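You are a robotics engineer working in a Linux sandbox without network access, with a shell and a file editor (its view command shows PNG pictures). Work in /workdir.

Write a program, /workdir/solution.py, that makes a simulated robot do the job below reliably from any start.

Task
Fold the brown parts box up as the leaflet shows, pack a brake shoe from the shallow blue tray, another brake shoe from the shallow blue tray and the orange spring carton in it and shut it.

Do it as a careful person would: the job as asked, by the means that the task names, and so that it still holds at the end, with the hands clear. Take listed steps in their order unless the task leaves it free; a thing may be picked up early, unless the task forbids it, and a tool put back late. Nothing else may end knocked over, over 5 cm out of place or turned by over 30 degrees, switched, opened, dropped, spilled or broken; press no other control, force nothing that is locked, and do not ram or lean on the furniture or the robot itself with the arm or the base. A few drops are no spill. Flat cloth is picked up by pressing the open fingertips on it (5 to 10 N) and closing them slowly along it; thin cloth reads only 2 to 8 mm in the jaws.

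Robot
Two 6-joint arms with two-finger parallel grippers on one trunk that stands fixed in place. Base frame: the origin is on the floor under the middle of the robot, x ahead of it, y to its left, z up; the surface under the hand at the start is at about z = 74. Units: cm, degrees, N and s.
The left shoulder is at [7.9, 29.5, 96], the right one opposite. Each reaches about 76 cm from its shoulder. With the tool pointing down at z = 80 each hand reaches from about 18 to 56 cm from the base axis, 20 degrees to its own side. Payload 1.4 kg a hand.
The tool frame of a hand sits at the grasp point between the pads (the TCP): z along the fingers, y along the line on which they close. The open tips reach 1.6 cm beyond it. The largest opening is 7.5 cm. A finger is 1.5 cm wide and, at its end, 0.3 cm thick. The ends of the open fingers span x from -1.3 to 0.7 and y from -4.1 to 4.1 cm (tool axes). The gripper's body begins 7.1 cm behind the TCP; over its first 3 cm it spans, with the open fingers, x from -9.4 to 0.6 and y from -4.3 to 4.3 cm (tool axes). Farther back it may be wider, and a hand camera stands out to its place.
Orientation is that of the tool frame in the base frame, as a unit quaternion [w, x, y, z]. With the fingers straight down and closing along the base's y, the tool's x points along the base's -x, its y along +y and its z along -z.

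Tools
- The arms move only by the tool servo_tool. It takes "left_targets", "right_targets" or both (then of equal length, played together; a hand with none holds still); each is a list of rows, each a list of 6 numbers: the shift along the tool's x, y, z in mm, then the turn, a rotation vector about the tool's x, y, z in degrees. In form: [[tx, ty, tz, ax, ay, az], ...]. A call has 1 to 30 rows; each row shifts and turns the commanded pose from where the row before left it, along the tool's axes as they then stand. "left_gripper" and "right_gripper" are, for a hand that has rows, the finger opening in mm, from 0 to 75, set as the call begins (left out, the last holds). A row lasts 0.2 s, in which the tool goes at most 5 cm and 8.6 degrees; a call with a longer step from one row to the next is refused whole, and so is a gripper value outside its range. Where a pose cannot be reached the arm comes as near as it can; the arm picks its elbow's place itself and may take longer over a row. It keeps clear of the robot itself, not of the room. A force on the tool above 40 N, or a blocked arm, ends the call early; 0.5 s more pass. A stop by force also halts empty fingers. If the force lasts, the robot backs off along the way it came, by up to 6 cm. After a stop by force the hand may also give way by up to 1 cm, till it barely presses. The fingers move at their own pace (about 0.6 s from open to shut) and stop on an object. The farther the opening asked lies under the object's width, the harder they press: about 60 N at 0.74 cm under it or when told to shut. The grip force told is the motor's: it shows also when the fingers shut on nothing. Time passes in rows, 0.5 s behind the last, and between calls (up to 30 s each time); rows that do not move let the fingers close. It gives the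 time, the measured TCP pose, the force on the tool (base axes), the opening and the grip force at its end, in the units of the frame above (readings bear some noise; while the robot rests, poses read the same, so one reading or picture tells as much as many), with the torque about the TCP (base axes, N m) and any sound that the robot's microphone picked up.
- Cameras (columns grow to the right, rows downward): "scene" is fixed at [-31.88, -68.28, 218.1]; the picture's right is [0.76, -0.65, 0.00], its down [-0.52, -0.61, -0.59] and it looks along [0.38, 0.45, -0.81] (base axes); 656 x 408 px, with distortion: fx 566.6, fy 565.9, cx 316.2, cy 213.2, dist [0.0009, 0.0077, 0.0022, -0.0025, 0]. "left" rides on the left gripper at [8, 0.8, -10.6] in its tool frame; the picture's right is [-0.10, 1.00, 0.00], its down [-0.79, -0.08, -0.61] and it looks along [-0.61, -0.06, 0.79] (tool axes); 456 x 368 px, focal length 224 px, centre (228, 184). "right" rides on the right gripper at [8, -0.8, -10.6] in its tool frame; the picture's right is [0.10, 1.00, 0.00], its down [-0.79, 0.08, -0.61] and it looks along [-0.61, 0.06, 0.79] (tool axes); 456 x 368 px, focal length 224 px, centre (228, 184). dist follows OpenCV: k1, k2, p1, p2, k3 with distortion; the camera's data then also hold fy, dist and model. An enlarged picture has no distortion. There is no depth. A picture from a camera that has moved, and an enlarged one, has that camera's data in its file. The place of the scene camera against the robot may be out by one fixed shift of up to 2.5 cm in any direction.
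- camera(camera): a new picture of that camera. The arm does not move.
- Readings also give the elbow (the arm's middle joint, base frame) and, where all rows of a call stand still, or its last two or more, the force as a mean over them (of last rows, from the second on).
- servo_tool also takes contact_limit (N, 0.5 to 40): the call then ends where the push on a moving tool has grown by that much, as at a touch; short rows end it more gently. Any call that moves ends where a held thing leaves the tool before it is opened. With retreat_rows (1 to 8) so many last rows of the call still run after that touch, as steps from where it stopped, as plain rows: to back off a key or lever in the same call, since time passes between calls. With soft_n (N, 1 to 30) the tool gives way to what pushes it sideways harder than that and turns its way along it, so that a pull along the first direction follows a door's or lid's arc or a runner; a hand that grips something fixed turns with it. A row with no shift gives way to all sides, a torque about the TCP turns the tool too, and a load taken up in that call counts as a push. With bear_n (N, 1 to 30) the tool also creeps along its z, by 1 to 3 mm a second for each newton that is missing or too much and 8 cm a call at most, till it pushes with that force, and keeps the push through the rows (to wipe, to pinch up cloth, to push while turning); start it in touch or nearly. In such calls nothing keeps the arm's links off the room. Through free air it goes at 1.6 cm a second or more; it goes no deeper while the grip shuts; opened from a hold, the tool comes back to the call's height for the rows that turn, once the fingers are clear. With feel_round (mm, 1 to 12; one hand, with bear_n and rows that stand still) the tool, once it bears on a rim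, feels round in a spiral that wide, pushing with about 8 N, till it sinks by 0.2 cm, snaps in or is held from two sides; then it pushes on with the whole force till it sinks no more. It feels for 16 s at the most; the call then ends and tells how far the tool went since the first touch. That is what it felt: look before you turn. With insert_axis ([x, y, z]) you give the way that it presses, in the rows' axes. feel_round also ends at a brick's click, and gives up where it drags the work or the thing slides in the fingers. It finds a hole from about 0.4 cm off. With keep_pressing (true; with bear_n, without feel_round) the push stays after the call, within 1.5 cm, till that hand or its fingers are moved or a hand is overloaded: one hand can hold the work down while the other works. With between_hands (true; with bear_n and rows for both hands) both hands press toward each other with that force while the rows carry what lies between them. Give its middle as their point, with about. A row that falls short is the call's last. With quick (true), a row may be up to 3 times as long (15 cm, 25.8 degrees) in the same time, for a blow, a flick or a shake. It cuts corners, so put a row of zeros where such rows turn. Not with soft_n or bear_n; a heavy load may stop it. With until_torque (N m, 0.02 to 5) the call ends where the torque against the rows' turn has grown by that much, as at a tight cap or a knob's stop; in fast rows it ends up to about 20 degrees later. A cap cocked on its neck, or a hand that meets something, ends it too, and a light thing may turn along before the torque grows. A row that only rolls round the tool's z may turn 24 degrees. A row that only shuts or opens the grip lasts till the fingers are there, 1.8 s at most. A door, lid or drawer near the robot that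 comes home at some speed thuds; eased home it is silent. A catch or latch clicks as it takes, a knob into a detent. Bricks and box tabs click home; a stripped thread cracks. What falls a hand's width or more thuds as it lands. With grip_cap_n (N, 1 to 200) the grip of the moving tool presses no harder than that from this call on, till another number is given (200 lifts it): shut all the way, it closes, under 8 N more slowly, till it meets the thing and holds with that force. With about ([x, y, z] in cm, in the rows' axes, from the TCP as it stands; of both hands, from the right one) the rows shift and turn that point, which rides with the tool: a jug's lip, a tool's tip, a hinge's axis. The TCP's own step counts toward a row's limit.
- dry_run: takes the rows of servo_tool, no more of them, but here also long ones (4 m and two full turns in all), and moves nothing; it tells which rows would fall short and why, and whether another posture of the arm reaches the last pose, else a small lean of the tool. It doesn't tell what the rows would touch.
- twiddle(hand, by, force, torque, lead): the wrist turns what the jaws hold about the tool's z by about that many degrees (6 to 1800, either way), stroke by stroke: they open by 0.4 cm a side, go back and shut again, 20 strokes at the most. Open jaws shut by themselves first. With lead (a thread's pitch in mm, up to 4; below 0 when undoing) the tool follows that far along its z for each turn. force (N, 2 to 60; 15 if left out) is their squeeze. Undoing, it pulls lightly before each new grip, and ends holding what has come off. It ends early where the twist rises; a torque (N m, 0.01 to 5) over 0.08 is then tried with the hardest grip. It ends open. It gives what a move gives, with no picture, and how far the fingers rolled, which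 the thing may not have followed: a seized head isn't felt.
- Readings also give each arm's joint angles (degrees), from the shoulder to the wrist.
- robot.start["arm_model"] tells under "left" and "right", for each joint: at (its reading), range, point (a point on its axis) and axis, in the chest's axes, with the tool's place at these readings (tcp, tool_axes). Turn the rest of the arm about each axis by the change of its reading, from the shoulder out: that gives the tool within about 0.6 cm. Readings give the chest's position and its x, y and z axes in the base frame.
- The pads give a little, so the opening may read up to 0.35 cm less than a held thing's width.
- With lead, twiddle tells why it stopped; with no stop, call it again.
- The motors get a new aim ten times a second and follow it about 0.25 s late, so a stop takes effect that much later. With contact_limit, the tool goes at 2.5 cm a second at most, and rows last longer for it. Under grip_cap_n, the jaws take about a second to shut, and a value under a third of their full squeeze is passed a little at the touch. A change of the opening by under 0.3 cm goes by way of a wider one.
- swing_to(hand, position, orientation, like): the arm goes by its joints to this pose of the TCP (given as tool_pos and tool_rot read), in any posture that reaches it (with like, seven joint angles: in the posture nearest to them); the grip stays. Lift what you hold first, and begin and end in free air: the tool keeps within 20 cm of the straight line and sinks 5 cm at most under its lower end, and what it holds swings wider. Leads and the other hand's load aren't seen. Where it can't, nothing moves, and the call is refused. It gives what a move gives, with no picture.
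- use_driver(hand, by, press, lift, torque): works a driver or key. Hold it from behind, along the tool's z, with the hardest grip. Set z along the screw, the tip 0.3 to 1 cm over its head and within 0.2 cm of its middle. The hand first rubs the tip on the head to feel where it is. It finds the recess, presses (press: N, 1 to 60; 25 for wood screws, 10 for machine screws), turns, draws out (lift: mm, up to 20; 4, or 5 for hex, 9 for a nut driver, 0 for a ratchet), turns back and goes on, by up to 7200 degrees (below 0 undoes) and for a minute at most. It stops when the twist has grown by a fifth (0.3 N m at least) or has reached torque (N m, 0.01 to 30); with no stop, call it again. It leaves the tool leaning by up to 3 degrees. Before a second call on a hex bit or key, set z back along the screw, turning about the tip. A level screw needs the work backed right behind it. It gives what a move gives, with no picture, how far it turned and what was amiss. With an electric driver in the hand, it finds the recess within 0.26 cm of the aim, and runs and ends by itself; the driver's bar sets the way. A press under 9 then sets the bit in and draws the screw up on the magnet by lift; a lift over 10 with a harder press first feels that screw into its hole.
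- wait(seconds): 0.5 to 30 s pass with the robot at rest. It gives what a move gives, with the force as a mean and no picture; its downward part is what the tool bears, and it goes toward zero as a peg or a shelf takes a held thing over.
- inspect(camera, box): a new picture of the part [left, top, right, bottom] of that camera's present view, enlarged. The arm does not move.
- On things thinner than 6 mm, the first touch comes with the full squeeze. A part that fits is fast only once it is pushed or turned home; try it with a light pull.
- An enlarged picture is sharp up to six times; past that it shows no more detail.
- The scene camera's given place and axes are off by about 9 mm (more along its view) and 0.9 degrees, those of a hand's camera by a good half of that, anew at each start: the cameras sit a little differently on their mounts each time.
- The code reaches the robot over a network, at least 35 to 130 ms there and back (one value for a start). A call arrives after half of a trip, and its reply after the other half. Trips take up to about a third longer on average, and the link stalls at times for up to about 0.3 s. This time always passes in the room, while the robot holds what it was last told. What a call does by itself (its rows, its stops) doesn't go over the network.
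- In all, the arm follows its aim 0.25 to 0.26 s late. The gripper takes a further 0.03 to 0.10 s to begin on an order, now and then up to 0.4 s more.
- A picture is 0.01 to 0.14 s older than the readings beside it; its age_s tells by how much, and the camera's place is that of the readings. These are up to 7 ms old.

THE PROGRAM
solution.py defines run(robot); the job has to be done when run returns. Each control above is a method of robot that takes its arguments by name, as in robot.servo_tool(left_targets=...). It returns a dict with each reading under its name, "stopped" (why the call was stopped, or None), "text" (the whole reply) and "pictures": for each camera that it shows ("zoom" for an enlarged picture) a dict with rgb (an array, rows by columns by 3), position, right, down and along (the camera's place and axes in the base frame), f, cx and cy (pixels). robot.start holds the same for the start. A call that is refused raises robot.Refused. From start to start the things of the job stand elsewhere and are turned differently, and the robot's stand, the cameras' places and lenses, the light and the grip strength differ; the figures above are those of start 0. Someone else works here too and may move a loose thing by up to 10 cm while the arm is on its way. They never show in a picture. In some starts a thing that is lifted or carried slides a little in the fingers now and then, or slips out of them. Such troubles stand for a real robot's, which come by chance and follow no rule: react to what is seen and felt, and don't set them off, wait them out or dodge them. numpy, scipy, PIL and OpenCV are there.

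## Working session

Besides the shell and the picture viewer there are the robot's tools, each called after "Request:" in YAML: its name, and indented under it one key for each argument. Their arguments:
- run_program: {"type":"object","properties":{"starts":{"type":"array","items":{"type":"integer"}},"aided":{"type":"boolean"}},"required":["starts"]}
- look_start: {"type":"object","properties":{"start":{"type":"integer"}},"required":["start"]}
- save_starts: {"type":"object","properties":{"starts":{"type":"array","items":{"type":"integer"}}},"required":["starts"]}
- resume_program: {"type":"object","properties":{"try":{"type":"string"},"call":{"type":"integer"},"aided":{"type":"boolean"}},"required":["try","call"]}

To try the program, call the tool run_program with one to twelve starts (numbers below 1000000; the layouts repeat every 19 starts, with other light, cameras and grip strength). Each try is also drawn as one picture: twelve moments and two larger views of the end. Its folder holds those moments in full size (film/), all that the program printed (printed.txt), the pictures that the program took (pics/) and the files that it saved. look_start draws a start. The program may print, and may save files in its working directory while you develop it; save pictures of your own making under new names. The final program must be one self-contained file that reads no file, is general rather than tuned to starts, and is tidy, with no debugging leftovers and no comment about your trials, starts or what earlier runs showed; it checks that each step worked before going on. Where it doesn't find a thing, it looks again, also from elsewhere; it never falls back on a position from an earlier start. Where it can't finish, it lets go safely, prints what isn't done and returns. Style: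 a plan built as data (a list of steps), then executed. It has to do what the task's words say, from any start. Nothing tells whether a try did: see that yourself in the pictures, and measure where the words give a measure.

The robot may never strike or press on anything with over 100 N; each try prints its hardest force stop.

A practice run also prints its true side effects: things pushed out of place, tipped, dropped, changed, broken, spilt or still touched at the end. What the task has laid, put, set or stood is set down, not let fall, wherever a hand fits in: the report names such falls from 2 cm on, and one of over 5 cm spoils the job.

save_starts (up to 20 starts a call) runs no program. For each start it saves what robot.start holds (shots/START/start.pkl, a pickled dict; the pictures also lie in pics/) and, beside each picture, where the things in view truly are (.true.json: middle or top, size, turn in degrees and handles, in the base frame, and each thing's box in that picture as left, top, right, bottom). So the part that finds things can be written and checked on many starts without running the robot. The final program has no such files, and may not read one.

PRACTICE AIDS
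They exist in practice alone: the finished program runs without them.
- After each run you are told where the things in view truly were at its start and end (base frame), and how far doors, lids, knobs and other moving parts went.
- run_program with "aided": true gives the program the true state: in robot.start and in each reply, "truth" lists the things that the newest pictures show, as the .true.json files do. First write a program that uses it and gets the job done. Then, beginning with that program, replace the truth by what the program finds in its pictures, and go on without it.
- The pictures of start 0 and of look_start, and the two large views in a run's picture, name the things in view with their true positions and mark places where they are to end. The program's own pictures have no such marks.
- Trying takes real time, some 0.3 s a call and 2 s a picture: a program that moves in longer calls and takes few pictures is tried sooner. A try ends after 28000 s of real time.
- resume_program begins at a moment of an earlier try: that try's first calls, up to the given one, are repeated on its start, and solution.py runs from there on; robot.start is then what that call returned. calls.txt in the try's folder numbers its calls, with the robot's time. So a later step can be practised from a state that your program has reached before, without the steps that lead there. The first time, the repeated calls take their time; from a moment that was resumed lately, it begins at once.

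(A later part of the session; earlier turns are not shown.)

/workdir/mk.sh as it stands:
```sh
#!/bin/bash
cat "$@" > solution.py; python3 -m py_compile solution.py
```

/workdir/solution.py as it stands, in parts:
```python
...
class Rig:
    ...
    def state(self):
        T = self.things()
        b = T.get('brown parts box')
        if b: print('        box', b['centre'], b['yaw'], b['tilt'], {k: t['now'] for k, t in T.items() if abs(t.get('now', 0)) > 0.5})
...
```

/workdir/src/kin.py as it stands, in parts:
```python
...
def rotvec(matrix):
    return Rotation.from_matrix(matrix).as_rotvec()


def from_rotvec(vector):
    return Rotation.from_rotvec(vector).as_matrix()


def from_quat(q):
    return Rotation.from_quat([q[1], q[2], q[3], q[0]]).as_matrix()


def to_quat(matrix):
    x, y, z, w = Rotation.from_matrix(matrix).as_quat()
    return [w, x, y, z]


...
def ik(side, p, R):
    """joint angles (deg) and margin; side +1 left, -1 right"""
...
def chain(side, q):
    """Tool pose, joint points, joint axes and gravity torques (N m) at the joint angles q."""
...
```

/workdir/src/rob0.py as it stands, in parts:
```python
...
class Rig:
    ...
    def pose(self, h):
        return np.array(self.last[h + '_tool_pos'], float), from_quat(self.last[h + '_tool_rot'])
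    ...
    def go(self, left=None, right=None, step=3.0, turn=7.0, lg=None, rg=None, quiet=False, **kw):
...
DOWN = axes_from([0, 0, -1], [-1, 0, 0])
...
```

View /workdir/v/a.png

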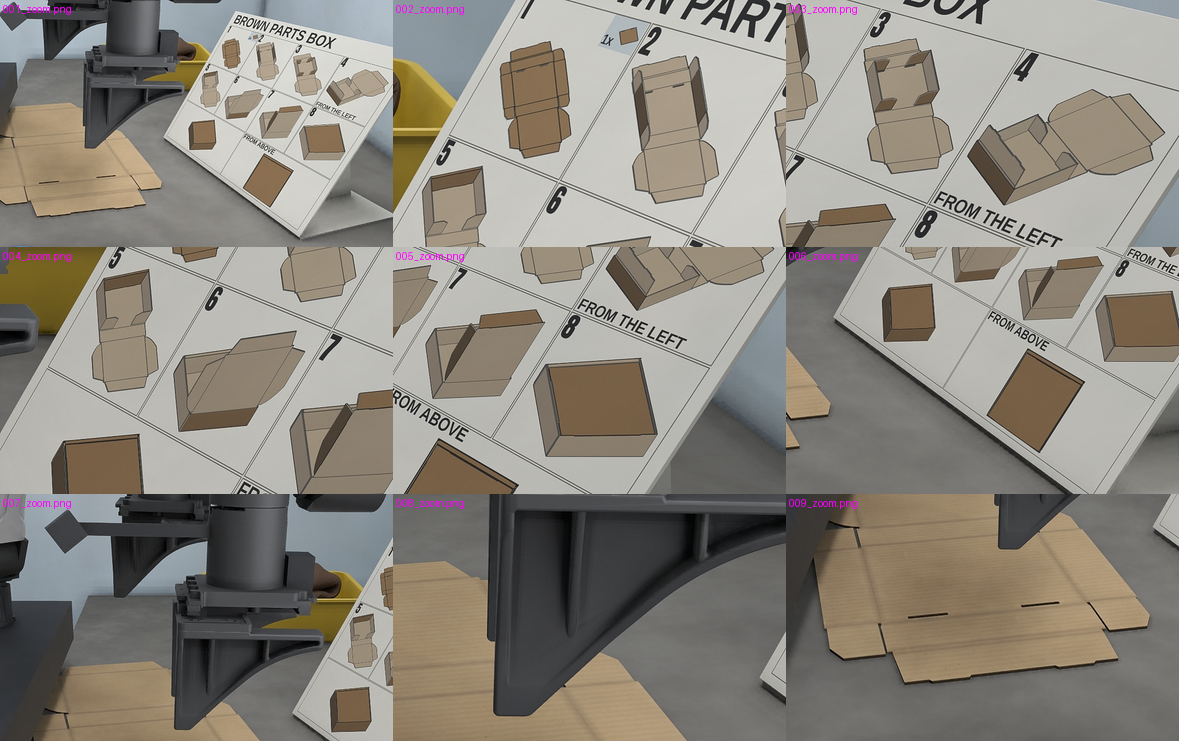

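View /workdir/runs/020_start12/film.png

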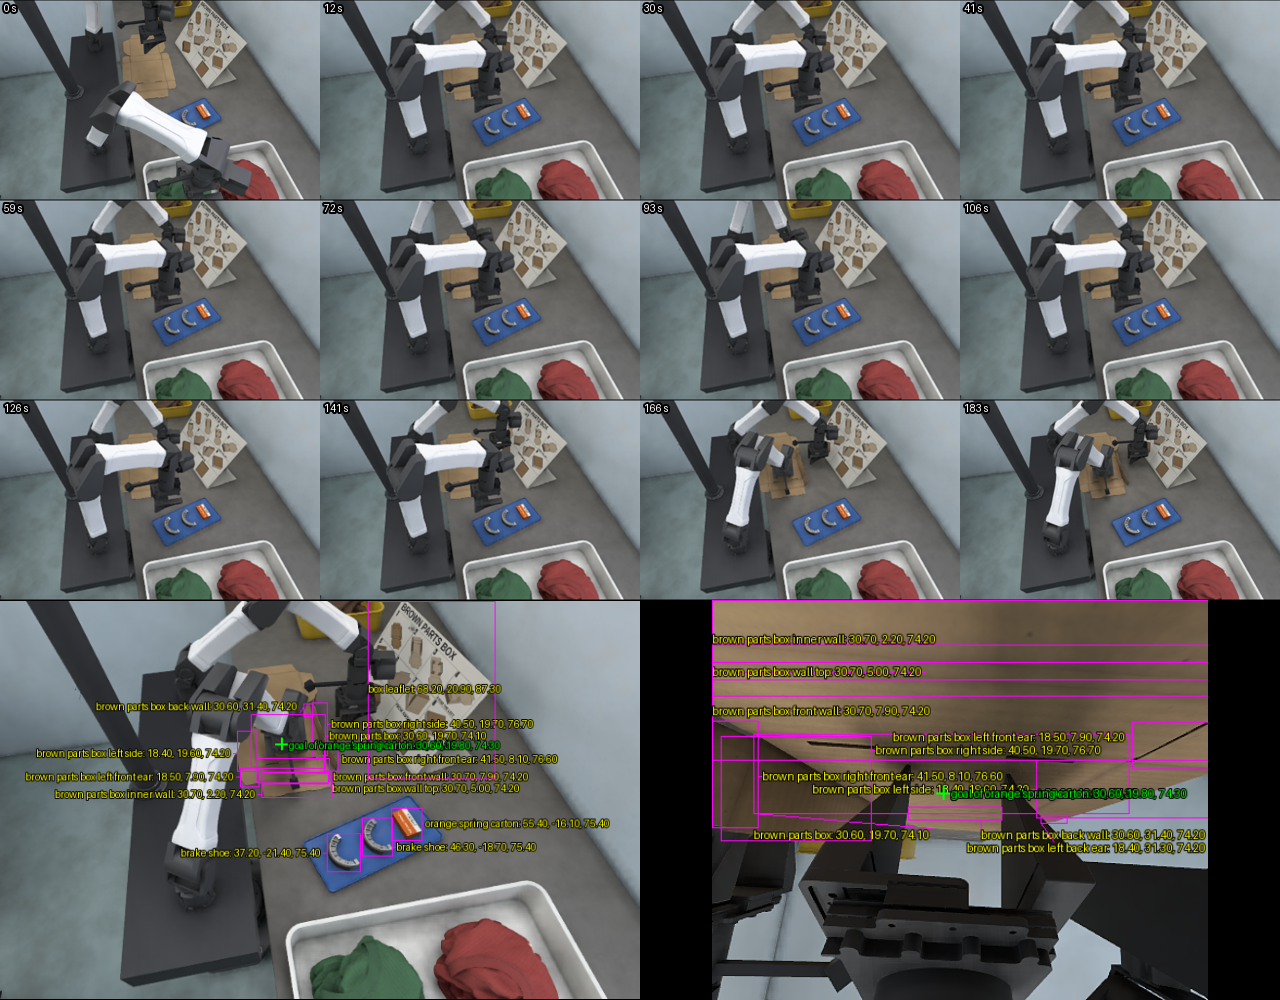

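```bash
cd /workdir && cat > exp/dead.py <<'E'
exec(open('src/kin.py').read())
import pickle,glob
np.set_printoptions(suppress=True,precision=3,linewidth=150)
for run in sorted(glob.glob('runs/005_*')):
    L=pickle.load(open(run+'/log.pkl','rb'))
    for h,s in (('left',1),('right',-1)):
        rows=[];prev=None
        for l in L:
            if l['cam']!=h or l['tag']: continue
            qc=ik(s,*l['cmd'][h])[0]; r=l['read']
            qm=ik(s,np.array(r[h+'_tool_pos']),from_quat(r[h+'_tool_rot']))[0]
            qj=np.delete(r[h+'_joint angles'],2)
            if prev is not None: rows.append((qj-qc,qc-prev,chain(s,qj)[4],qm-qj))
            prev=qc
        E,D,T,X=map(np.array,zip(*rows))
        out=[]
        for j in range(6):
            ok=abs(D[:,j])>2
            A=np.c_[np.sign(D[ok,j]),T[ok,j]]
            c=np.linalg.lstsq(A,E[ok,j],rcond=None)[0]
            out.append('%.2f %.3f (%.2f)'%(*c,np.median(abs(E[ok,j]-A@c))))
        print(run[-7:],h[0],' | '.join(out))
import json
for n in range(0,19,3):
    s=pickle.load(open(f'shots/{n}/start.pkl','rb')); p=s['pictures']['scene']; print(n,p['position'],p['along'],p['f'],{k:v for k,v in p.items() if k in('cx','cy','fy','dist')})
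print([k for k in s]); print(s['pictures']['left'].keys())
E
python3 exp/dead.py
```

```text
_start1 l -0.15 0.000 (0.20) | -0.20 0.007 (0.22) | -0.04 -0.069 (0.31) | 0.04 0.483 (0.27) | -0.17 0.292 (0.20) | -0.20 -3.856 (0.18)
_start1 r -0.09 0.000 (0.08) | -0.27 -0.012 (0.17) | -0.22 0.046 (0.14) | -0.15 -0.194 (0.26) | -0.20 -0.347 (0.12) | -0.13 -2.586 (0.07)
start12 l -0.14 0.000 (0.07) | -0.02 -0.006 (0.25) | -0.08 -0.009 (0.25) | -0.03 0.141 (0.18) | -0.12 0.166 (0.16) | -0.16 7.163 (0.07)
start12 r -0.15 0.000 (0.06) | -0.34 -0.046 (0.23) | -0.36 0.081 (0.17) | -0.27 -0.413 (0.31) | -0.02 0.823 (0.25) | -0.26 -5.034 (0.15)
_start7 l -0.07 0.000 (0.13) | -0.10 -0.022 (0.15) | -0.18 -0.005 (0.30) | -0.21 0.065 (0.23) | -0.19 0.183 (0.11) | -0.16 1.430 (0.24)
_start7 r -0.07 0.000 (0.10) | -0.32 -0.036 (0.19) | -0.27 0.117 (0.37) | -0.37 -0.382 (0.18) | -0.16 0.187 (0.14) | -0.22 1.080 (0.11)
_start8 l -0.06 0.000 (0.28) | -0.17 -0.034 (0.18) | -0.18 0.049 (0.19) | -0.25 -0.368 (0.24) | 0.04 0.824 (0.18) | -0.17 -7.941 (0.15)
_start8 r -0.17 0.000 (0.10) | -0.37 -0.032 (0.26) | -0.51 0.053 (0.37) | -0.22 -0.372 (0.45) | -0.18 0.168 (0.22) | -0.28 -4.140 (0.20)
0 [-31.88 -68.28 218.1 ] [ 0.383  0.45  -0.807] 566.6 {'cx': 316.2, 'cy': 213.2, 'fy': 565.9, 'dist': array([ 0.001,  0.008,  0.002, -0.003,  0.   ])}
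3 [  0.02  85.38 126.63] [ 0.345 -0.792 -0.503] 530.2 {'cx': 316.2, 'cy': 213.2, 'fy': 529.5, 'dist': array([ 0.001,  0.008,  0.002, -0.003,  0.   ])}
6 [ -3.88  77.78 137.18] [ 0.322 -0.681 -0.658] 429.6 {'cx': 316.2, 'cy': 213.2, 'fy': 429.1, 'dist': array([ 0.001,  0.008,  0.002, -0.003,  0.   ])}
9 [  8.5   92.92 139.54] [ 0.212 -0.733 -0.647] 392.2 {'cx': 316.2, 'cy': 213.2, 'fy': 391.7, 'dist': array([ 0.001,  0.008,  0.002, -0.003,  0.   ])}
12 [ 21.73 -65.82 162.45] [ 0.108  0.568 -0.816] 415.2 {'cx': 316.2, 'cy': 213.2, 'fy': 414.6, 'dist': array([ 0.001,  0.008,  0.002, -0.003,  0.   ])}
15 [ -3.05  -0.84 216.5 ] [ 0.154  0.12  -0.981] 566.6 {'cx': 316.2, 'cy': 213.2, 'fy': 565.9, 'dist': array([ 0.001,  0.008,  0.002, -0.003,  0.   ])}
18 [ -0.41 -65.63 192.23] [ 0.283  0.517 -0.808] 566.6 {'cx': 316.2, 'cy': 213.2, 'fy': 565.9, 'dist': array([ 0.001,  0.008,  0.002, -0.003,  0.   ])}
['stopped', 'text', 'time', 'left_tool_pos', 'left_tool_rot', 'left_wrist_force', 'left_moment', 'left_opening', 'left_grip_force', 'left_joint angles', 'left_elbow', 'right_tool_pos', 'right_tool_rot', 'right_wrist_force', 'right_moment', 'right_opening', 'right_grip_force', 'right_joint angles', 'right_elbow', 'chest position', 'chest axes', 'pictures', 'arm_model']
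dict_keys(['position', 'right', 'down', 'along', 'f', 'cx', 'cy', 'age_s', 'rgb'])
```

```bash
cd /workdir
cat > exp/e17.py <<'E'
np.set_printoptions(suppress=True,precision=2,linewidth=150)
def run(robot):
    g=Rig(robot); rng=np.random.default_rng(0)
    def play(h,s,qs):
        g.last=robot.servo_tool(**{h+'_targets':g.rows(h,[chain(s,q)[:2] for q in qs])})
        return ik(s,*g.pose(h))[0]
    for h,s in (('left',1),('right',-1)):
        g.go(**{h:([33,20*s,86],DOWN)},quiet=True)
        q=ik(s,*g.cmd[h])[0]
        for mode in ('ease','dither1','dither2'):
            E=[];P=[]
            for k in range(8):
                p=np.array([33,20*s,86])+rng.uniform(-1,1,3)*[8,8,3]; R=from_rotvec(rng.uniform(-.2,.2,3))@DOWN
                q1=ik(s,p,R)[0]; qs=[q+(q1-q)*(1-(1-t)**2) for t in np.arange(1,9)/8]
                if mode!='ease':
                    for a in (.6,-.5,.42,-.34,.26,-.18,.1,0): qs+=[q1+a*np.array([.7,1,1.2,1,1,1])]*int(mode[-1])
                qm=play(h,s,qs); E.append((qm-q1)*np.sign(q1-q)); P.append(g.pose(h)[0]-p); q=q1
            print(h,mode,np.mean(E,0),np.std(E,0),'pos rms',np.sqrt(np.mean(np.square(P),0)))
    r=robot.dry_run(left_targets=[[0,0,0,0,0,0]]); print(r)
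    r=robot.dry_run(left_targets=[[-900,0,0,0,0,0]]); print(r)
    p,R=g.pose('left'); t=g.last['time']
    r=g.last=robot.swing_to(hand='left',position=list(p+[0.5,0,0]),orientation=to_quat(R)); print(r['time']-t,r['stopped'],g.pose('left')[0]-p, np.degrees(rotvec(g.pose('left')[1]@R.T)))
    print(r['text'][:300])
E
./mk.sh src/kin.py src/rob0.py exp/e17.py
```

```text
(no output)
```

Request:
run_program:
  starts: [12]
  aided: true

```text
start 12: the program ran to its end; ended at 189 s after 53 calls; force stops 0; side effects: none; picture: runs/021_start12/film.png
truly, at the start (base frame, cm): brown parts box middle [33.1, 17.9, 74.1], turned -4.0 degrees; brake shoe middle [37.2, -21.4, 75.4], turned 109.0 degrees; brown parts box inside top [33.1, 18.1, 74.3], turned -4.0 degrees; brake shoe middle [46.3, -18.7, 75.4], turned 102.0 degrees; orange spring carton middle [55.4, -16.1, 75.4], turned 102.0 degrees; green t-shirt middle [35.5, -53.3, 79.3], its own corners (two of the hem, then the upper outer ends) [[42.1, -52.4, 74.6], [40.9, -49.8, 74.5], [44.2, -53.5, 74.5], [37.7, -42.7, 79.8]], the middle of its top edge [32.3, -49.6, 84.7], 11% lying open; brown parts box front wall middle [32.4, 6.2, 74.1], turned to -0.0 degrees (shut 90.0, open 0.0); large white tub middle [48.5, -54.0, 78.2], turned -90.0 degrees; brown parts box wall top middle [32.2, 3.3, 74.1], turned to -0.0 degrees (shut 90.0, open 0.0); brown parts box inner wall middle [32.0, 0.5, 74.1], turned to -0.0 degrees (shut 90.0, open 0.0); brown parts box left side middle [20.9, 18.7, 74.1], turned to 0.0 degrees (shut 90.0, open 0.0); brown parts box right front ear middle [44.5, 5.4, 74.1], turned to -0.0 degrees (shut 90.0, open 0.0); brown parts box right side middle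 [45.3, 17.1, 74.1], turned to 0.0 degrees (shut 90.0, open 0.0); brown parts box back wall middle [33.9, 29.6, 74.1], turned to -0.0 degrees (shut 90.0, open 0.0); red t-shirt middle [59.3, -53.4, 79.3], its own corners (two of the hem, then the upper outer ends) [[58.4, -46.9, 74.6], [55.8, -48.1, 74.5], [59.5, -44.8, 74.5], [48.7, -51.3, 79.8]], the middle of its top edge [55.6, -56.7, 84.7], 11% lying open; brown parts box left back ear middle [21.7, 30.4, 74.1], turned to 0.0 degrees (shut 90.0, open 0.0)
truly, at the end (base frame, cm): brown parts box middle [33.1, 17.9, 74.1], turned -4.0 degrees; brake shoe middle [37.2, -21.4, 75.4], turned 109.0 degrees; brown parts box inside top [33.1, 18.1, 74.3], turned -4.0 degrees; brake shoe middle [46.3, -18.7, 75.4], turned 102.0 degrees; orange spring carton middle [55.4, -16.1, 75.4], turned 102.0 degrees; brown parts box right side middle [45.3, 17.1, 74.1], turned to 0.0 degrees (shut 90.0, open 0.0); shallow blue tray middle [46.3, -18.7, 74.5], turned 106.0 degrees; brown parts box right back ear middle [46.1, 28.8, 74.1], turned to 0.0 degrees (shut 90.0, open 0.0); brown parts box right front ear middle [44.5, 5.4, 74.1], turned to -0.0 degrees (shut 90.0, open 0.0); brown parts box back wall middle [33.9, 29.6, 74.1], turned to -0.0 degrees (shut 90.0, open 0.0); brown parts box front wall middle [32.4, 6.2, 74.1], turned to -0.0 degrees (shut 90.0, open 0.0); brown parts box wall top middle [32.2, 3.3, 74.1], turned to -0.0 degrees (shut 90.0, open 0.0); brown parts box inner wall middle [32.0, 0.5, 74.1], turned to -0.0 degrees (shut 90.0, open 0.0); brown parts box left side middle [20.9, 18.7, 74.1], turned to 0.0 degrees (shut 90.0, open 0.0); brown parts box left back ear middle [21.7, 30.4, 74.1], turned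 to 0.0 degrees (shut 90.0, open 0.0); brown parts box right lid wing middle [45.8, 40.4, 74.1], turned to 0.0 degrees (shut 90.0, open 0.0)
truly, parts that move: brown parts box front wall turns from 90 (shut) to 0 (open) degrees: -0 at the start, -0 to -0 on the way, -0 at the end; brown parts box wall top turns from 90 (shut) to 0 (open) degrees: -0 at the start, -0 to -0 on the way, -0 at the end; brown parts box inner wall turns from 90 (shut) to 0 (open) degrees: -0 at the start, -0 to -0 on the way, -0 at the end; brown parts box left side turns from 90 (shut) to 0 (open) degrees: 0 at the start, 0 to 0 on the way, 0 at the end; brown parts box right front ear turns from 90 (shut) to 0 (open) degrees: -0 at the start, -0 to -0 on the way, -0 at the end; brown parts box right side turns from 90 (shut) to 0 (open) degrees: 0 at the start, 0 to 0 on the way, 0 at the end; brown parts box back wall turns from 90 (shut) to 0 (open) degrees: -0 at the start, -0 to -0 on the way, -0 at the end; brown parts box left back ear turns from 90 (shut) to 0 (open) degrees: 0 at the start, 0 to 0 on the way, 0 at the end
rts box right side', 'centre': [45.3, 17.1, 74.1], 'moves': 'turns', 'axis': [-0.07, -1.0, 0.0], 'pivot': [42.8, 17.3, 74.1], 'now': 0.0, 'shut_open': [90.0, 0.0]}, {'name': 'shallow blue tray', 'centre': [46.3, -18.7, 74.5], 'size': [15.0, 32.0, 1.0], 'yaw': 106.0, 'tilt': 0, 'foot_top_z': [74.0, 75.0]}, {'name': 'brown parts box right back ear', 'centre': [46.1, 28.8, 74.1], 'handles': [[45.8, 31.0, 74.1]], 'moves': 'turns', 'axis': [1.0, -0.07, 0.0], 'pivot': [46.0, 25.9, 74.1], 'now': 0.0, 'shut_open': [90.0, 0.0]}, {'name': 'brown parts box right front ear', 'centre': [44.5, 5.4, 74.1], 'handles': [[44.0, 3.1, 74.1]], 'moves': 'turns', 'axis': [-1.0, 0.07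, 0.0], 'pivot': [44.8, 8.3, 74.1], 'now': -0.0, 'shut_open': [90.0, 0.0]}, {'name': 'brown parts box back wall', 'centre': [33.9, 29.6, 74.1], 'moves': 'turns', 'axis': [1.0, -0.07, 0.0], 'pivot': [33.7, 27.0, 74.1], 'now': -0.0, 'shut_open': [90.0, 0.0]}, {'name': 'brown parts box front wall', 'centre': [32.4, 6.2, 74.1], 'moves': 'turns', 'axis': [-1.0, 0.07, 0.0], 'pivot': [32.5, 8.8, 74.1], 'now': -0.0, 'shut_open': [90.0, 0.0]}, {'name': 'brown parts box wall top', 'centre': [32.2, 3.3, 74.1], 'moves': 'turns', 'axis': [-1.0, 0.07, 0.0], 'pivot': [32.2, 3.7, 74.1], 'now': -0.0, 'shut_open': [90.0, 0.0]}, {'name': 'brown parts box inner wall', 'centre': [32.0, 0.5, 74.1], 'handles': [[31.9, -1.2, 74.1]], 'moves': 'turns', 'axis': [-1.0, 0.07, 0.0], 'pivot': [32.1, 3.0, 74.1], 'now': -0.0, 'shut_open': [90.0, 0.0]}, {'name': 'brown parts box left side', 'centre': [20.9, 18.7, 74.1], 'moves': 'turns', 'axis': [0.07, 1.0, 0.0], 'pivot': [23.5, 18.5, 74.1], 'now': 0.0, 'shut_open': [90.0, 0.0]}, {'name': 'brown parts box left back ear', 'centre': [21.7, 30.4, 74.1], 'handles': [[22.9, 32.5, 74.1]], 'moves': 'turns', 'axis': [1.0, -0.07, 0.0], 'pivot': [21.5, 27.5, 74.1], 'now': 0.0, 'shut_open': [90.0, 0.0]}, {'name': 'brown parts box right lid wing', 'centre': [45.8, 40.4, 74.1], 'handles': [[47.4, 41.5, 74.1]], 'moves': 'turns', 'axis': [-0.07, -1.0, 0.0], 'pivot': [43.8, 40.2, 74.1], 'now': 0.0, 'shut_open': [90.0, 0.0]}], 'pictures': {}}
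1.0999999999999943 None [ 0.46 -0.09  0.13] [-0.01 -0.11 -0.  ]
time: 188.9
left_tool_pos: [40.87, 17.82, 86.47]
left_tool_rot: [-0.069, 0.071, 0.995, 0.018]
left_wrist_force: [-6.6, 1.9, -0.5]
left_moment: [-0.03, -0.07, 0.0]
left_opening: 7.48
left_grip_force: 0.1
left_joint angles: [18.1, 43.0, 0.0, 73.7, 71.4, 90.1, 9.9]
left_elbow: [24.96, 23.68, 115.34]
ri
```

```bash
cd /workdir && cut -c1-520 runs/021_start12/printed.txt | head -9
```

```text
left ease [-0.13 -0.28 -0.28 -0.26 -0.3  -0.13] [0.13 0.12 0.16 0.15 0.12 0.14] pos rms [0.1  0.08 0.14]
left dither1 [-0.03  0.01  0.01  0.12 -0.01 -0.01] [0.09 0.15 0.14 0.15 0.08 0.05] pos rms [0.05 0.07 0.06]
left dither2 [ 0.   -0.01 -0.03  0.1   0.03  0.02] [0.07 0.13 0.17 0.2  0.15 0.18] pos rms [0.05 0.02 0.03]
right ease [-0.14 -0.38 -0.36 -0.33 -0.3  -0.12] [0.08 0.2  0.09 0.17 0.19 0.15] pos rms [0.08 0.15 0.14]
right dither1 [ 0.02  0.01  0.03  0.02 -0.02 -0.02] [0.17 0.09 0.14 0.12 0.1  0.13] pos rms [0.08 0.11 0.04]
right dither2 [-0.02  0.05  0.1   0.04 -0.02  0.06] [0.2  0.11 0.3  0.21 0.09 0.19] pos rms [0.11 0.11 0.1 ]
{'stopped': None, 'text': 'every row is in reach', 'every row is in reach': '', 'truth': [{'name': 'brown parts box', 'centre': [33.1, 17.9, 74.1], 'size': [19.3, 18.3, 0.3], 'yaw': -4.0, 'tilt': 0, 'foot_top_z': [74.0, 74.3]}, {'name': 'brake shoe', 'centre': [37.2, -21.4, 75.4], 'size': [9.5, 5.0, 2.0], 'yaw': 109.0, 'tilt': 0, 'foot_top_z': [74.4, 76.4]}, {'name': 'brown parts box inside', 'top': [33.1, 18.1, 74.3], 'size': [16.6, 14.6], 'yaw': -4.0}, {'name': 'brake shoe', 'centre': [46.3, -18.7, 75.4], 'size':
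{'stopped': None, 'text': 'left hand would fall short: row 1 (row 1: joint 4 at its end (1 is at the shoulder); short by 82.8 cm and 0.0 degrees; no clear posture reaches the last pose from here)', 'left hand would fall short': 'row 1 (row 1: joint 4 at its end (1 is at the shoulder); short by 82.8 cm and 0.0 degrees; no clear posture reaches the last pose from here)', 'truth': [{'name': 'brown parts box', 'centre': [33.1, 17.9, 74.1], 'size': [19.3, 18.3, 0.3], 'yaw': -4.0, 'tilt': 0, 'foot_top_z': [74.0, 74.3]}, 
1.0999999999999943 None [ 0.46 -0.09  0.13] [-0.01 -0.11 -0.  ]
```

```bash
cd /workdir && mkdir -p s && cat > s/a_geom.py <<'E'
import math
from typing import NamedTuple

import cv2
import numpy as np
from scipy import ndimage, optimize
from scipy.spatial.transform import Rotation

X, Y, UP = np.eye(3)
ZERO = np.zeros(3)
TABLE = 74.0


class Trouble(Exception):
    """A move or a step did not go as planned."""


# ---------------------------------------------------------------- geometry

def sin(degrees):
    return math.sin(math.radians(degrees))


def cos(degrees):
    return math.cos(math.radians(degrees))


def unit(v):
    v = np.asarray(v, float)
    return v / np.linalg.norm(v)


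def from_rotvec(degrees):
    return cv2.Rodrigues(np.radians(np.asarray(degrees, float)))[0]


def rotvec(matrix):
    return np.degrees(Rotation.from_matrix(matrix).as_rotvec())


def rot(axis, degrees):
    return from_rotvec(unit(axis) * degrees)


def axes_from(z, x):
    """Tool axes with the fingers along z and the camera's side as near to x as can be."""
    z = unit(z)
    x = unit(np.asarray(x, float) - z * np.dot(x, z))
    return np.column_stack([x, np.cross(z, x), z])


def wrapped(degrees, period=360):
    return (degrees + period / 2) % period - period / 2


# ---------------------------------------------------------------- kinematics

JOINT_RANGE = np.array([[-148, 173], [-88, 118], [2, 175], [-88, 88], [2, 178], [-118, 118]], float)
STIFFNESS = np.array([1.4, 1.4, 1.4, 0.175, 0.175, 0.175])    # N m a degree
FRICTION_LAG = np.array([0.12, 0.28, 0.28, 0.25, 0.25, 0.12])  # degrees
FLEX = np.array([0, 0.05, 0.01, 0.32, 0.59, 0])                # unread degrees a N m
PLAY = np.array([0, 0.05, 0.28, 0.14, 0.05, 0.31])             # unread degrees
TRUNK_LEAN = from_rotvec([-0.03, -1.07, -0.2])
TRUNK_SHIFT = np.array([-0.07, 0, -0.17])
UPPER_ARM, FOREARM, ELBOW_BEND = 26.4, 25.224, math.atan2(6, 24.5)
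TIP = np.array([-0.15, 0, 1.6])


def arm_base(side):
    return np.array([6.0, 30.0 * side, 96.0])


def joints_for(side, position, axes):
    """The joint angles of a tool pose, and how far (degrees) they stay from the arm's limits."""
    wrist = position - 4.40 * axes[:, 0] - 16.62 * axes[:, 2] - arm_base(side)
    yaw = math.atan2(wrist[1], wrist[0])
    out, across = np.array([math.cos(yaw), math.sin(yaw), 0]), np.array([-math.sin(yaw), math.cos(yaw), 0])
    z = axes[:, 2]
    pitch = math.atan2(z @ out, z[2]) % (2 * math.pi)
    link = out * math.sin(pitch) + UP * math.cos(pitch)
    normal = out * math.cos(pitch) - UP * math.sin(pitch)
    sway = math.asin(np.clip(z @ across, -1, 1))
    roll = math.atan2(axes[:, 0] @ np.cross(z, normal), axes[:, 0] @ normal)
    end = wrist - 7.41 * link
    ahead, above = end @ out - 2.0, end[2]
    span = math.hypot(ahead, above)
    bend = math.acos(np.clip((span ** 2 - UPPER_ARM ** 2 - FOREARM ** 2) / (2 * UPPER_ARM * FOREARM), -1, 1))
    shoulder = math.atan2(ahead, above) - math.atan2(FOREARM * math.sin(bend), UPPER_ARM + FOREARM * math.cos(bend))
    elbow = bend + ELBOW_BEND
    q = np.degrees([-side * yaw, shoulder, elbow, pitch - shoulder - elbow, math.pi / 2 + side * sway, -side * roll])
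    return q, min((q - JOINT_RANGE[:, 0]).min(), (JOINT_RANGE[:, 1] - q).min(), (UPPER_ARM + FOREARM - span) * 5)


class Chain:
    """An arm at given joint angles."""

    def __init__(self, side, q):
        yaw, shoulder, elbow, nod, sway, roll = np.radians(
            [-side * q[0], q[1], q[2], q[3], side * (q[4] - 90), -side * q[5]])
        out, across = np.array([math.cos(yaw), math.sin(yaw), 0]), np.array([-math.sin(yaw), math.cos(yaw), 0])

        def lean(angle):
            return out * math.sin(angle) + UP * math.cos(angle)

        link, normal = lean(shoulder + elbow + nod), lean(shoulder + elbow + nod + math.pi / 2)
        z = link * math.cos(sway) + across * math.sin(sway)
        x = normal * math.cos(roll) + np.cross(z, normal) * math.sin(roll)
        p = np.cumsum([arm_base(side), 2.0 * out, UPPER_ARM * lean(shoulder),
                       FOREARM * lean(shoulder + elbow - ELBOW_BEND), 7.41 * link, ZERO], axis=0)
        self.points = p
        self.hinges = np.array([-side * UP, across, across, across, -side * normal, -side * z])
        self.position = p[5] + 4.40 * x + 16.62 * z
        self.axes = np.column_stack([x, np.cross(z, x), z])
        self.masses = [(1.15, (p[1] + p[2]) / 2), (0.69, p[2] + 0.73 * (p[3] - p[2])),
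                       (0.46, p[3] + 6 * link - 4 * normal), (0.37, p[5]), (0.95, p[5] + 7 * z + 0.5 * x)]

    def torques(self, at, force):
        """The joint torques (N m) that make the tool's point `at` push with `force`."""
        return np.cross(self.hinges, self.position + self.axes @ at - self.points) @ force / 100

    def weight(self):
        torque = np.zeros(6)
        for count, (mass, centre) in enumerate(self.masses, 2):
            lever, hinge = centre - self.points[:count], self.hinges[:count]
            torque[:count] += 0.0981 * mass * (lever[:, 0] * hinge[:, 1] - lever[:, 1] * hinge[:, 0])
        return torque

E
cat > s/b_arm.py <<'E'

# ---------------------------------------------------------------- arms

class Aim(NamedTuple):
    """The tool's point `at` is to be at `point`, turned as `axes`, and to push with `force`."""
    point: np.ndarray
    axes: np.ndarray
    at: np.ndarray = TIP
    force: np.ndarray = ZERO

    def about(self, at):
        return self.point + self.axes @ (at - self.at)

    def shifted(self, by):
        return Aim(self.point + by, self.axes, self.at)

    def pushing(self, force):
        return self._replace(force=np.asarray(force, float))


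class Arm:
    """One arm: its errors against the readings, and moves that allow for them and for its soft joints."""

    def __init__(self, robot, name):
        self.robot, self.name = robot, name
        self.side = 1 if name == 'left' else -1
        self.errors = np.zeros(15)  # joint zeros, base shift, camera shift, camera turn
        self.lag = np.zeros(6)
        self.cap = 200
        self.sounds = []
        self.take(robot.start)
        self.command = self.read
        self.aim = self.present()

    def take(self, reply):
        w, x, y, z = reply[self.name + '_tool_rot']
        self.read = np.array(reply[self.name + '_tool_pos'], float), Rotation.from_quat([x, y, z, w]).as_matrix()
        self.opening = reply[self.name + '_opening']
        self.reply = reply

    def unread(self, q, at=TIP, force=ZERO):
        """How far the joints bend under their load without it showing in the readings."""
        chain = Chain(self.side, q)
        load = chain.weight() - chain.torques(at, force)
        return load * FLEX + np.tanh(load / 0.1) * PLAY

    def pose_at(self, q, errors):
        chain, base = Chain(self.side, q + errors[:6]), arm_base(self.side)
        return base + TRUNK_LEAN @ (chain.position - base) + TRUNK_SHIFT + errors[6:9], TRUNK_LEAN @ chain.axes

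    def joints(self, at=TIP, force=ZERO):
        q = joints_for(self.side, *self.read)[0]
        return q + self.unread(q, at, force)

    def present(self, at=TIP, force=ZERO):
        position, axes = self.pose_at(self.joints(at, force), self.errors)
        return Aim(position + axes @ at, axes, at)

    def solve(self, aim):
        """The joint readings at which the tool truly is at `aim`, and their room to the limits."""
        base = arm_base(self.side)
        position = base + TRUNK_LEAN.T @ (aim.about(ZERO) - base - TRUNK_SHIFT - self.errors[6:9])
        q, room = joints_for(self.side, position, TRUNK_LEAN.T @ aim.axes)
        return q - self.errors[:6] - self.unread(q, aim.at, aim.force), room

    def path(self, aims, pace):
        """Aims for single rows, easing into the last."""
        last, rows = self.aim, []
        for aim in aims:
            start, turn = last.about(aim.at), rotvec(last.axes.T @ aim.axes)
            count = max(np.linalg.norm(aim.point - start) / pace, np.linalg.norm(turn) / min(7.5, 5 * pace),
                        np.linalg.norm(aim.force - last.force) / 4, 1)
            shares = list(np.arange(1, math.ceil(count) + 1) / math.ceil(count))
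            if aim is aims[-1] and pace > 1:
                shares[-1:] = [1 - part * shares[0] for part in (0.4, 0.1, 0)]
            rows += [Aim(start + (aim.point - start) * s, last.axes @ from_rotvec(turn * s), aim.at,
                         last.force + (aim.force - last.force) * s) for s in shares]
            last = aim
        return rows

    def move(self, *aims, pace=3.0, grip=None, cap=200, rest=0):
        """Goes through the aims at `pace` cm a row; `grip` is the opening (cm) and `cap` its force limit."""
        aims = aims or (self.aim,)
        before, poses = self.solve(self.aim)[0], []
        for aim in self.path(aims, pace) + [aims[-1]] * rest:
            q, room = self.solve(aim)
            if room < 0:
                raise Trouble(f'the {self.name} hand cannot reach its place')
            self.lag = np.clip(self.lag + q - before, -FRICTION_LAG, FRICTION_LAG)
            chain = Chain(self.side, q + self.lag + Chain(self.side, q).torques(aim.at, aim.force) / STIFFNESS)
            poses.append((chain.position, chain.axes))
            before = q
        self.aim = aims[-1]
        halt = self.play(poses, grip, cap)
        if halt:
            self.recover()
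            raise Trouble(f'the {self.name} arm was halted: {halt}')

    def play(self, poses, grip=None, cap=200):
        """Sends commanded poses as rows; gives the reason if the robot did not play them all."""
        rows = []
        for position, axes in poses:
            start, turned = self.command
            turn = rotvec(turned.T @ axes)
            count = math.ceil(max(np.linalg.norm(position - start) / 4.8, np.linalg.norm(turn) / 8.4, 1))
            for index in range(count):
                shift = (turned @ from_rotvec(turn * index / count)).T @ (position - start) * 10
                rows.append([float(value) / count for value in (*shift, *turn)])
            self.command = position, axes
        options = {} if grip is None else {self.name + '_gripper': float(np.clip(grip * 10, 0, 75)), 'grip_cap_n': cap}
        for first in range(0, len(rows), 30):
            reply = self.robot.servo_tool(**{self.name + '_targets': rows[first:first + 30]}, **options)
            self.take(reply)
            options = {}
            halt = reply['stopped'] or next((reply[key] for key in reply if 'out of reach' in key), None)
            if halt:
                return halt
        return None

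    def recover(self):
        """After a halt the commanded pose is unknown: lifts the hand free and sets it anew."""
        self.command = self.read
        goal = self.read[0][2] + 2
        for _ in range(4):
            position, axes = self.command
            if self.play([(position + UP * rise, axes) for rise in (1, 2, 3)]) or self.read[0][2] > goal:
                break
        x, y, z, w = Rotation.from_matrix(self.read[1]).as_quat()
        self.command = self.read
        try:
            self.take(self.robot.swing_to(hand=self.name, position=self.read[0].tolist(), orientation=[w, x, y, z]))
        except self.robot.Refused:
            pass
        self.aim = self.present()

E
cat > s/c_box.py <<'E'

# ---------------------------------------------------------------- the box

def mirrored(points):
    return [(-u, v) for u, v in points[::-1]]


def symmetric(points):
    return points + mirrored(points)


# The blank's frame: u toward the right side, v toward the lid, w up from the table.
CARD = 0.3
SIDE = [(9.65, -8.83), (14.75, -8.83), (14.75, 8.83), (9.65, 8.83)]
FRONT_EAR = [(9.97, -8.83), (9.97, -14.74), (13.55, -14.74), (14.55, -12.78), (14.55, -8.83)]
BACK_EAR = [(14.55, 8.83), (14.55, 12.63), (13.55, 14.6), (9.97, 14.6), (9.97, 8.83)]
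WING = [(9.25, 14.88), (10.08, 15.05), (10.93, 15.63), (11.78, 16.56), (12.63, 17.88),
        (13.48, 19.58), (13.48, 29.2), (9.25, 30.85)]
SLOT = [(3.48, -8.72), (7.13, -8.72), (7.13, -8.25), (3.48, -8.25)]


class Panel(NamedTuple):
    parent: str
    crease: tuple  # the middle of its crease
    out: tuple     # the way from the crease to its free edge
    outline: list


PANELS = {
    'base': Panel('', (0, 0), (0, 0), symmetric([(9.65, -9.15), (9.65, 9.15)])),
    'right side': Panel('base', (9.65, 0), (1, 0), SIDE),
    'left side': Panel('base', (-9.65, 0), (-1, 0), mirrored(SIDE)),
    'right front ear': Panel('right side', (12.26, -8.83), (0, -1), FRONT_EAR),
    'left front ear': Panel('left side', (-12.26, -8.83), (0, -1), mirrored(FRONT_EAR)),
    'right back ear': Panel('right side', (12.26, 8.83), (0, 1), BACK_EAR),
    'left back ear': Panel('left side', (-12.26, 8.83), (0, 1), mirrored(BACK_EAR)),
    'front wall': Panel('base', (0, -9.15), (0, -1), symmetric([(9.8, -14.26), (9.8, -9.65), (9.65, -9.15)])),
    'wall top': Panel('front wall', (0, -14.26), (0, -1), symmetric([(9.35, -14.93), (9.35, -14.26)])),
    'inner wall': Panel('wall top', (0, -14.93), (0, -1), symmetric(
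        [(3.55, -19.77), (3.75, -20.07), (6.85, -20.07), (7.05, -19.77), (9.05, -19.77), (9.35, -14.93)])),
    'back wall': Panel('base', (0, 9.15), (0, 1), symmetric([(9.65, 9.15), (9.65, 14.26)])),
    'lid': Panel('back wall', (0, 14.26), (0, 1), symmetric([(9.25, 14.26), (9.25, 31.58)])),
    'right lid wing': Panel('lid', (9.25, 22.9), (1, 0), WING),
    'left lid wing': Panel('lid', (-9.25, 22.9), (-1, 0), mirrored(WING)),
    'lid flap': Panel('lid', (0, 31.58), (0, 1), symmetric([(8.7, 31.58), (7.55, 35.8)])),
}


def depth_of(name):
    panel = PANELS[name]
    return float(np.max((np.array(panel.outline) - panel.crease) @ panel.out))


def rest_after(peak):
    """The angle that a crease springs back to."""
    return max(0.0, 0.65 * (peak - 15.5))


def peak_for(rest):
    return rest / 0.65 + 15.5


class Box:
    """Where the box is believed to lie and how far each crease is folded."""

    def __init__(self, x, y, yaw):
        self.state = dict.fromkeys(list(PANELS)[1:], 0.0)
        self.state.update(x=x, y=y, yaw=yaw)

    def __getitem__(self, key):
        return self.state[key]

    def __setitem__(self, key, value):
        self.state[key] = value

    def way(self, uvw):
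        return rot(UP, self['yaw']) @ np.asarray(uvw, float)

    def place(self, uvw):
        return np.array([self['x'], self['y'], TABLE]) + self.way(uvw)

    def local(self, point):
        return rot(UP, -self['yaw']) @ (point - self.place(ZERO))

    def aim(self, uvw, z, x, at=TIP, force=ZERO):
        return Aim(self.place(uvw), axes_from(self.way(z), self.way(x)), np.asarray(at, float), self.way(force))

E
cat > s/z_dev.py <<'E'

import pickle
np.set_printoptions(suppress=True,precision=2,linewidth=200)
CAL={7:[[-0.06,0.39,-0.3,-1.37,0.91,0.25,-0.39,-0.21,0.15,-0.03,0.1],[0.61,-0.12,-0.07,0.44,1.94,-1.21,0.26,0.48,-0.28,-0.03,-0.1]],
8:[[0.5,0.08,0.15,-0.27,2.23,0.83,0.29,-0.19,0.02,0,0],[-0.86,0.11,-0.03,2.62,-2.36,-0.44,0.96,0.02,-0.26,-0.04,0.06]],
12:[[-0.5,-0.13,0.65,-2.25,-1.17,1.52,-0.43,0.32,0.22,0,-0.16],[0.19,0.09,-0.21,0,-0.19,0.19,0.07,-0.05,0.1,0.1,0.03]],
1:[[0.23,-0.32,0.44,-2.53,2.14,1.33,-0.64,-0.2,0.08,0,-0.05],[0.02,-0.06,-0.36,-0.47,-0.49,1.23,-0.2,-0.18,-0.2,0,0.14]]}
SHORT={'right side':'RS','left side':'LS','right front ear':'rfe','left front ear':'lfe','right back ear':'rbe','left back ear':'lbe','front wall':'FW','wall top':'WT','inner wall':'IW','back wall':'BW','lid':'LID','right lid wing':'rw','left lid wing':'lw','lid flap':'flap'}
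class Spy:
    """wraps the robot: keeps the newest truth, counts calls"""
    def __init__(self,robot):
        self.r=robot; self.start=robot.start; self.Refused=robot.Refused; self.T={}; self.n=0; self.log=open('log.txt','w'); self.note(robot.start)
    def note(self,r):
        self.now={t['name'].replace('brown parts box ',''):t for t in r.get('truth') or []}; self.T.update(self.now); self.all=r.get('truth')
        for k,v in r.items():
            if 'sound' in k or 'hear' in k: self.say('   SOUND',k,v)
    def say(self,*a):
        print('[%d]'%self.n,*[round(x,2) if isinstance(x,float) else x for x in a],file=self.log,flush=True)
    def __getattr__(self,k):
        f=getattr(self.r,k)
        def g(**kw):
            r=f(**kw); self.n+=1; self.note(r); return r
        return g
    def ang(self,n): return self.T.get(n,{}).get('now',0.0)
    def st(self):
        b=self.T.get('brown parts box')
        if not b: return ''
        return '%s %s t%s '%(b['centre'],b['yaw'],b['tilt'])+' '.join('%s%s=%.0f'%(SHORT[k],'' if k in self.now else '?',t['now']) for k,t in self.T.items() if k in SHORT and abs(t['now'])>1.5)
    def sync(self,box):
        T=self.now; b=T['brown parts box']; box['x'],box['y']=b['centre'][:2]; box['yaw']=b['yaw']
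        piv={'back wall':(0,9.15),'front wall':(0,-9.15),'left side':(-9.65,0),'right side':(9.65,0)}
        r=sum((complex(*T[k]['pivot'][:2])-complex(*b['centre'][:2]))*complex(*piv[k]).conjugate() for k in piv if k in T)
        if r: box['yaw']=float(np.clip(np.degrees(np.angle(r)),b['yaw']-.5,b['yaw']+.5))
        for k in SHORT:
            if k in T: box[k]=T[k]['now']
def dev(robot,n):
    spy=Spy(robot); L,R=Arm(spy,'left'),Arm(spy,'right')
    for a,c in zip((L,R),CAL[n]): a.errors[:9]=c[:9]; a.aim=a.present()
    box=Box(0,0,0); return spy,L,R,box
def run(robot):
    try: main(robot)
    except Trouble as e:
        print('TROUBLE',e); open('log.txt','a').write('TROUBLE %s\n'%e); robot.camera(camera='scene')
    print(' '*3000)
E
cat > exp/f1.py <<'E'
def opening_for(depth, inset, tilt, angle):
    """The opening at which the outer finger holds a panel at `angle`."""
    lean = angle - 90 - tilt
    reach = depth if lean < 0 else min(depth, (inset * sin(tilt) + CARD / 2) / cos(lean))
    return inset * cos(tilt) - CARD / 2 * sin(tilt) - reach * sin(lean) + CARD / 2 * (cos(lean) if lean < 0 else 1 / cos(lean))

def stroke(spy,arm,box,name,along,x,peak,tmax,caps,P=20):
    p=PANELS[name]; out=np.array([*p.out,0.]); L=depth_of(name); a0=box[name]
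    reach=max(L*cos(a0),0)+0.15*sin(a0)
    d=min(7.5-0.6-reach,5.5) if a0>4 else 1.5
    o=min(7.5,d+reach+0.6)
    piv=np.array([*p.crease,0.25])+np.array(along)-out*d
    Z=lambda t: out*sin(t)-UP*cos(t)
    sy=-np.sign(axes_from(Z(0),x)[:,1]@out)
    A=lambda t,o,F=0,up=0: box.aim(piv+UP*up,Z(t),x,(-0.15,sy*o/2,1.6),-F*UP+out*max(0,F*sin(t)-7)/cos(t))
    t0=-2.5 if a0<4 else -1
    arm.move(A(t0,o,0,1.2+L*sin(max(a0,0))),grip=o)
    arm.move(A(t0,o,0,0.6),A(t0,o,3),A(t0,o,13),pace=1)
    arm.move(grip=0 if a0<45 else o-0.9,cap=8,rest=1); o=arm.opening
    spy.say(name,'a0',a0,'d',d,'felt',o-reach)
    log=[]
    for t,cap in zip(list(range(2,tmax,7))+[tmax],caps+[caps[-1]]*9):
        goal=opening_for(L,d,t,min(peak,90+t+25))
        for k in range(1 if t<tmax else 6):
            want=max(goal,o-1.2)
            if want>o-0.1 and k: break
            arm.move(A(t,o,P),pace=0.6,grip=want,cap=cap if k==0 else 25)
            o=arm.opening
            log.append('%d:%.0f(%.2f/%.2f,%.0f)'%(t,spy.ang(name),o,opening_for(L,d,t,spy.ang(name)),arm.reply[arm.name+'_grip_force']))
            if want==goal or spy.ang(name)<t+55: break
    spy.say(' '.join(log))
    o2=min(7.5,max(o+0.6,opening_for(L,d,t/2,rest_after(spy.ang(name)))+0.6))
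    arm.move(A(t/2,o2,13),pace=1,grip=o2)
    arm.move(A(0,o2,3),A(0,o2,0,1),pace=1)
    arm.move(A(0,o2,0,1.2+L*sin(spy.ang(name))),grip=7.5)
    spy.sync(box); spy.say('  ->',spy.st())
def crease(spy,arm,box,name,along,x,rest):
    for k in range(7):
        a=box[name]
        if a>rest-4: break
        stroke(spy,arm,box,name,along,x,peak_for(rest),16 if a<4 else 37,[8,14,17] if a<4 else [8,12,13])
def main(robot):
    spy,L,R,box=dev(robot,12)
    R.move(Aim(np.array([25.,-35,92]),axes_from(-UP,-X)))
    L.move(Aim(np.array([40.,18,84]),axes_from(-UP,-Y)))
    spy.camera(camera='scene'); spy.sync(box); spy.say(list(spy.now))
    crease(spy,L,box,'right side',(0,0,0),-Y,89)
    L.move(box.aim((-11,2,8),-UP,-Y))
    crease(spy,L,box,'left side',(0,2,0),-Y,89)
E
cat > mx.sh <<'E'
#!/bin/bash
cat s/a_geom.py s/b_arm.py s/c_box.py s/z_dev.py "$@" > solution.py; python3 -m py_compile solution.py
E
cat > lg.sh <<'E'
#!/bin/bash
R=$(ls -dt runs/* | head -1); echo $R; cut -c1-${1:-260} $R/log.txt; grep -v '^ *$' $R/printed.txt | tail -5 | cut -c1-300
E
chmod +x mx.sh lg.sh; ./mx.sh exp/f1.py
```

```text
(no output)
```

Request:
run_program:
  starts: [12]
  aided: true

```text
start 12: the program ran to its end; ended at 87 s after 47 calls; force stops 1, the hardest at 40 N; side effects: none; picture: runs/022_start12/film.png
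truly, at the start (base frame, cm): brown parts box middle [33.1, 17.9, 74.1], turned -4.0 degrees; brake shoe middle [37.2, -21.4, 75.4], turned 109.0 degrees; brown parts box inside top [33.1, 18.1, 74.3], turned -4.0 degrees; brake shoe middle [46.3, -18.7, 75.4], turned 102.0 degrees; orange spring carton middle [55.4, -16.1, 75.4], turned 102.0 degrees; green t-shirt middle [35.5, -53.3, 79.3], its own corners (two of the hem, then the upper outer ends) [[42.1, -52.4, 74.6], [40.9, -49.8, 74.5], [44.2, -53.5, 74.5], [37.7, -42.7, 79.8]], the middle of its top edge [32.3, -49.6, 84.7], 11% lying open; brown parts box front wall middle [32.4, 6.2, 74.1], turned to -0.0 degrees (shut 90.0, open 0.0); large white tub middle [48.5, -54.0, 78.2], turned -90.0 degrees; brown parts box wall top middle [32.2, 3.3, 74.1], turned to -0.0 degrees (shut 90.0, open 0.0); brown parts box inner wall middle [32.0, 0.5, 74.1], turned to -0.0 degrees (shut 90.0, open 0.0); brown parts box left side middle [20.9, 18.7, 74.1], turned to 0.0 degrees (shut 90.0, open 0.0); brown parts box right front ear middle [44.5, 5.4, 74.1], turned to -0.0 degrees (shut 90.0, open 0.0); brown parts box right side middle [45.3, 17.1, 74.1], turned to 0.0 degrees (shut 90.0, open 0.0); brown parts box back wall middle [33.9, 29.6, 74.1], turned to -0.0 degrees (shut 90.0, open 0.0); red t-shirt middle [59.3, -53.4, 79.3], its own corners (two of the hem, then the upper outer ends) [[58.4, -46.9, 74.6], [55.8, -48.1, 74.5], [59.5, -44.8, 74.5], [48.7, -51.3, 79.8]], the middle of its top edge [55.6, -56.7, 84.7], 11% lying open; brown parts box left back ear middle [21.7, 30.4, 74.1], turned to 0.0 degrees (shut 90.0, open 0.0)
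truly, at the end (base frame, cm): brown parts box middle [33.0, 18.3, 74.1], turned -3.0 degrees; brake shoe middle [37.2, -21.4, 75.4], turned 109.0 degrees; brown parts box inside top [33.0, 18.5, 74.3], turned -3.0 degrees; brake shoe middle [46.3, -18.7, 75.4], turned 102.0 degrees; orange spring carton middle [55.4, -16.1, 75.4], turned 102.0 degrees; brown parts box right side middle [45.0, 17.6, 75.2], turned to 24.1 degrees (shut 90.0, open 0.0); brown parts box right front ear middle [44.3, 5.9, 75.2], turned to -0.0 degrees (shut 90.0, open 0.0); brown parts box right back ear middle [45.7, 29.3, 75.2], turned to 0.0 degrees (shut 90.0, open 0.0); brown parts box front wall middle [32.3, 6.6, 74.2], turned to 0.1 degrees (shut 90.0, open 0.0); brown parts box back wall middle [33.7, 30.0, 74.2], turned to 0.0 degrees (shut 90.0, open 0.0); brown parts box wall top middle [32.2, 3.7, 74.2], turned to -0.1 degrees (shut 90.0, open 0.0); brown parts box inner wall middle [32.0, 0.9, 74.2], turned to -0.0 degrees (shut 90.0, open 0.0); brown parts box left side middle [20.8, 19.1, 74.2], turned to 0.1 degrees (shut 90.0, open 0.0); brown parts box right lid wing middle [45.6, 40.9, 74.2], turned to 0.2 degrees (shut 90.0, open 0.0); box leaflet middle [68.2, 20.9, 87.3], turned -79.0 degrees; green t-shirt middle [35.5, -53.3, 79.3], its own corners (two of the hem, then the upper outer ends) [[42.1, -52.4, 74.6], [40.9, -49.8, 74.5], [44.2, -53.5, 74.5], [37.7, -42.7, 79.8]], the middle of its top edge [32.3, -49.6, 84.7], 11% lying open
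truly, parts that move: brown parts box front wall turns from 90 (shut) to 0 (open) degrees: -0 at the start, -0 to 0.2 on the way, 0.1 at the end; brown parts box wall top turns from 90 (shut) to 0 (open) degrees: -0 at the start, -0.1 to -0 on the way, -0.1 at the end; brown parts box inner wall turns from 90 (shut) to 0 (open) degrees: -0 at the start, -0 to -0 on the way, -0 at the end; brown parts box left side turns from 90 (shut) to 0 (open) degrees: 0 at the start, 0 to 0.1 on the way, 0.1 at the end; brown parts box right front ear turns from 90 (shut) to 0 (open) degrees: -0 at the start, -0 to -0 on the way, -0 at the end; brown parts box right side turns from 90 (shut) to 0 (open) degrees: 0 at the start, 0 to 49.9 on the way, 24.1 at the end; brown parts box back wall turns from 90 (shut) to 0 (open) degrees: -0 at the start, -0 to 0.1 on the way, 0 at the end; brown parts box left back ear turns from 90 (shut) to 0 (open) degrees: 0 at the start, 0 to 0.1 on the way, 0.1 at the end
```

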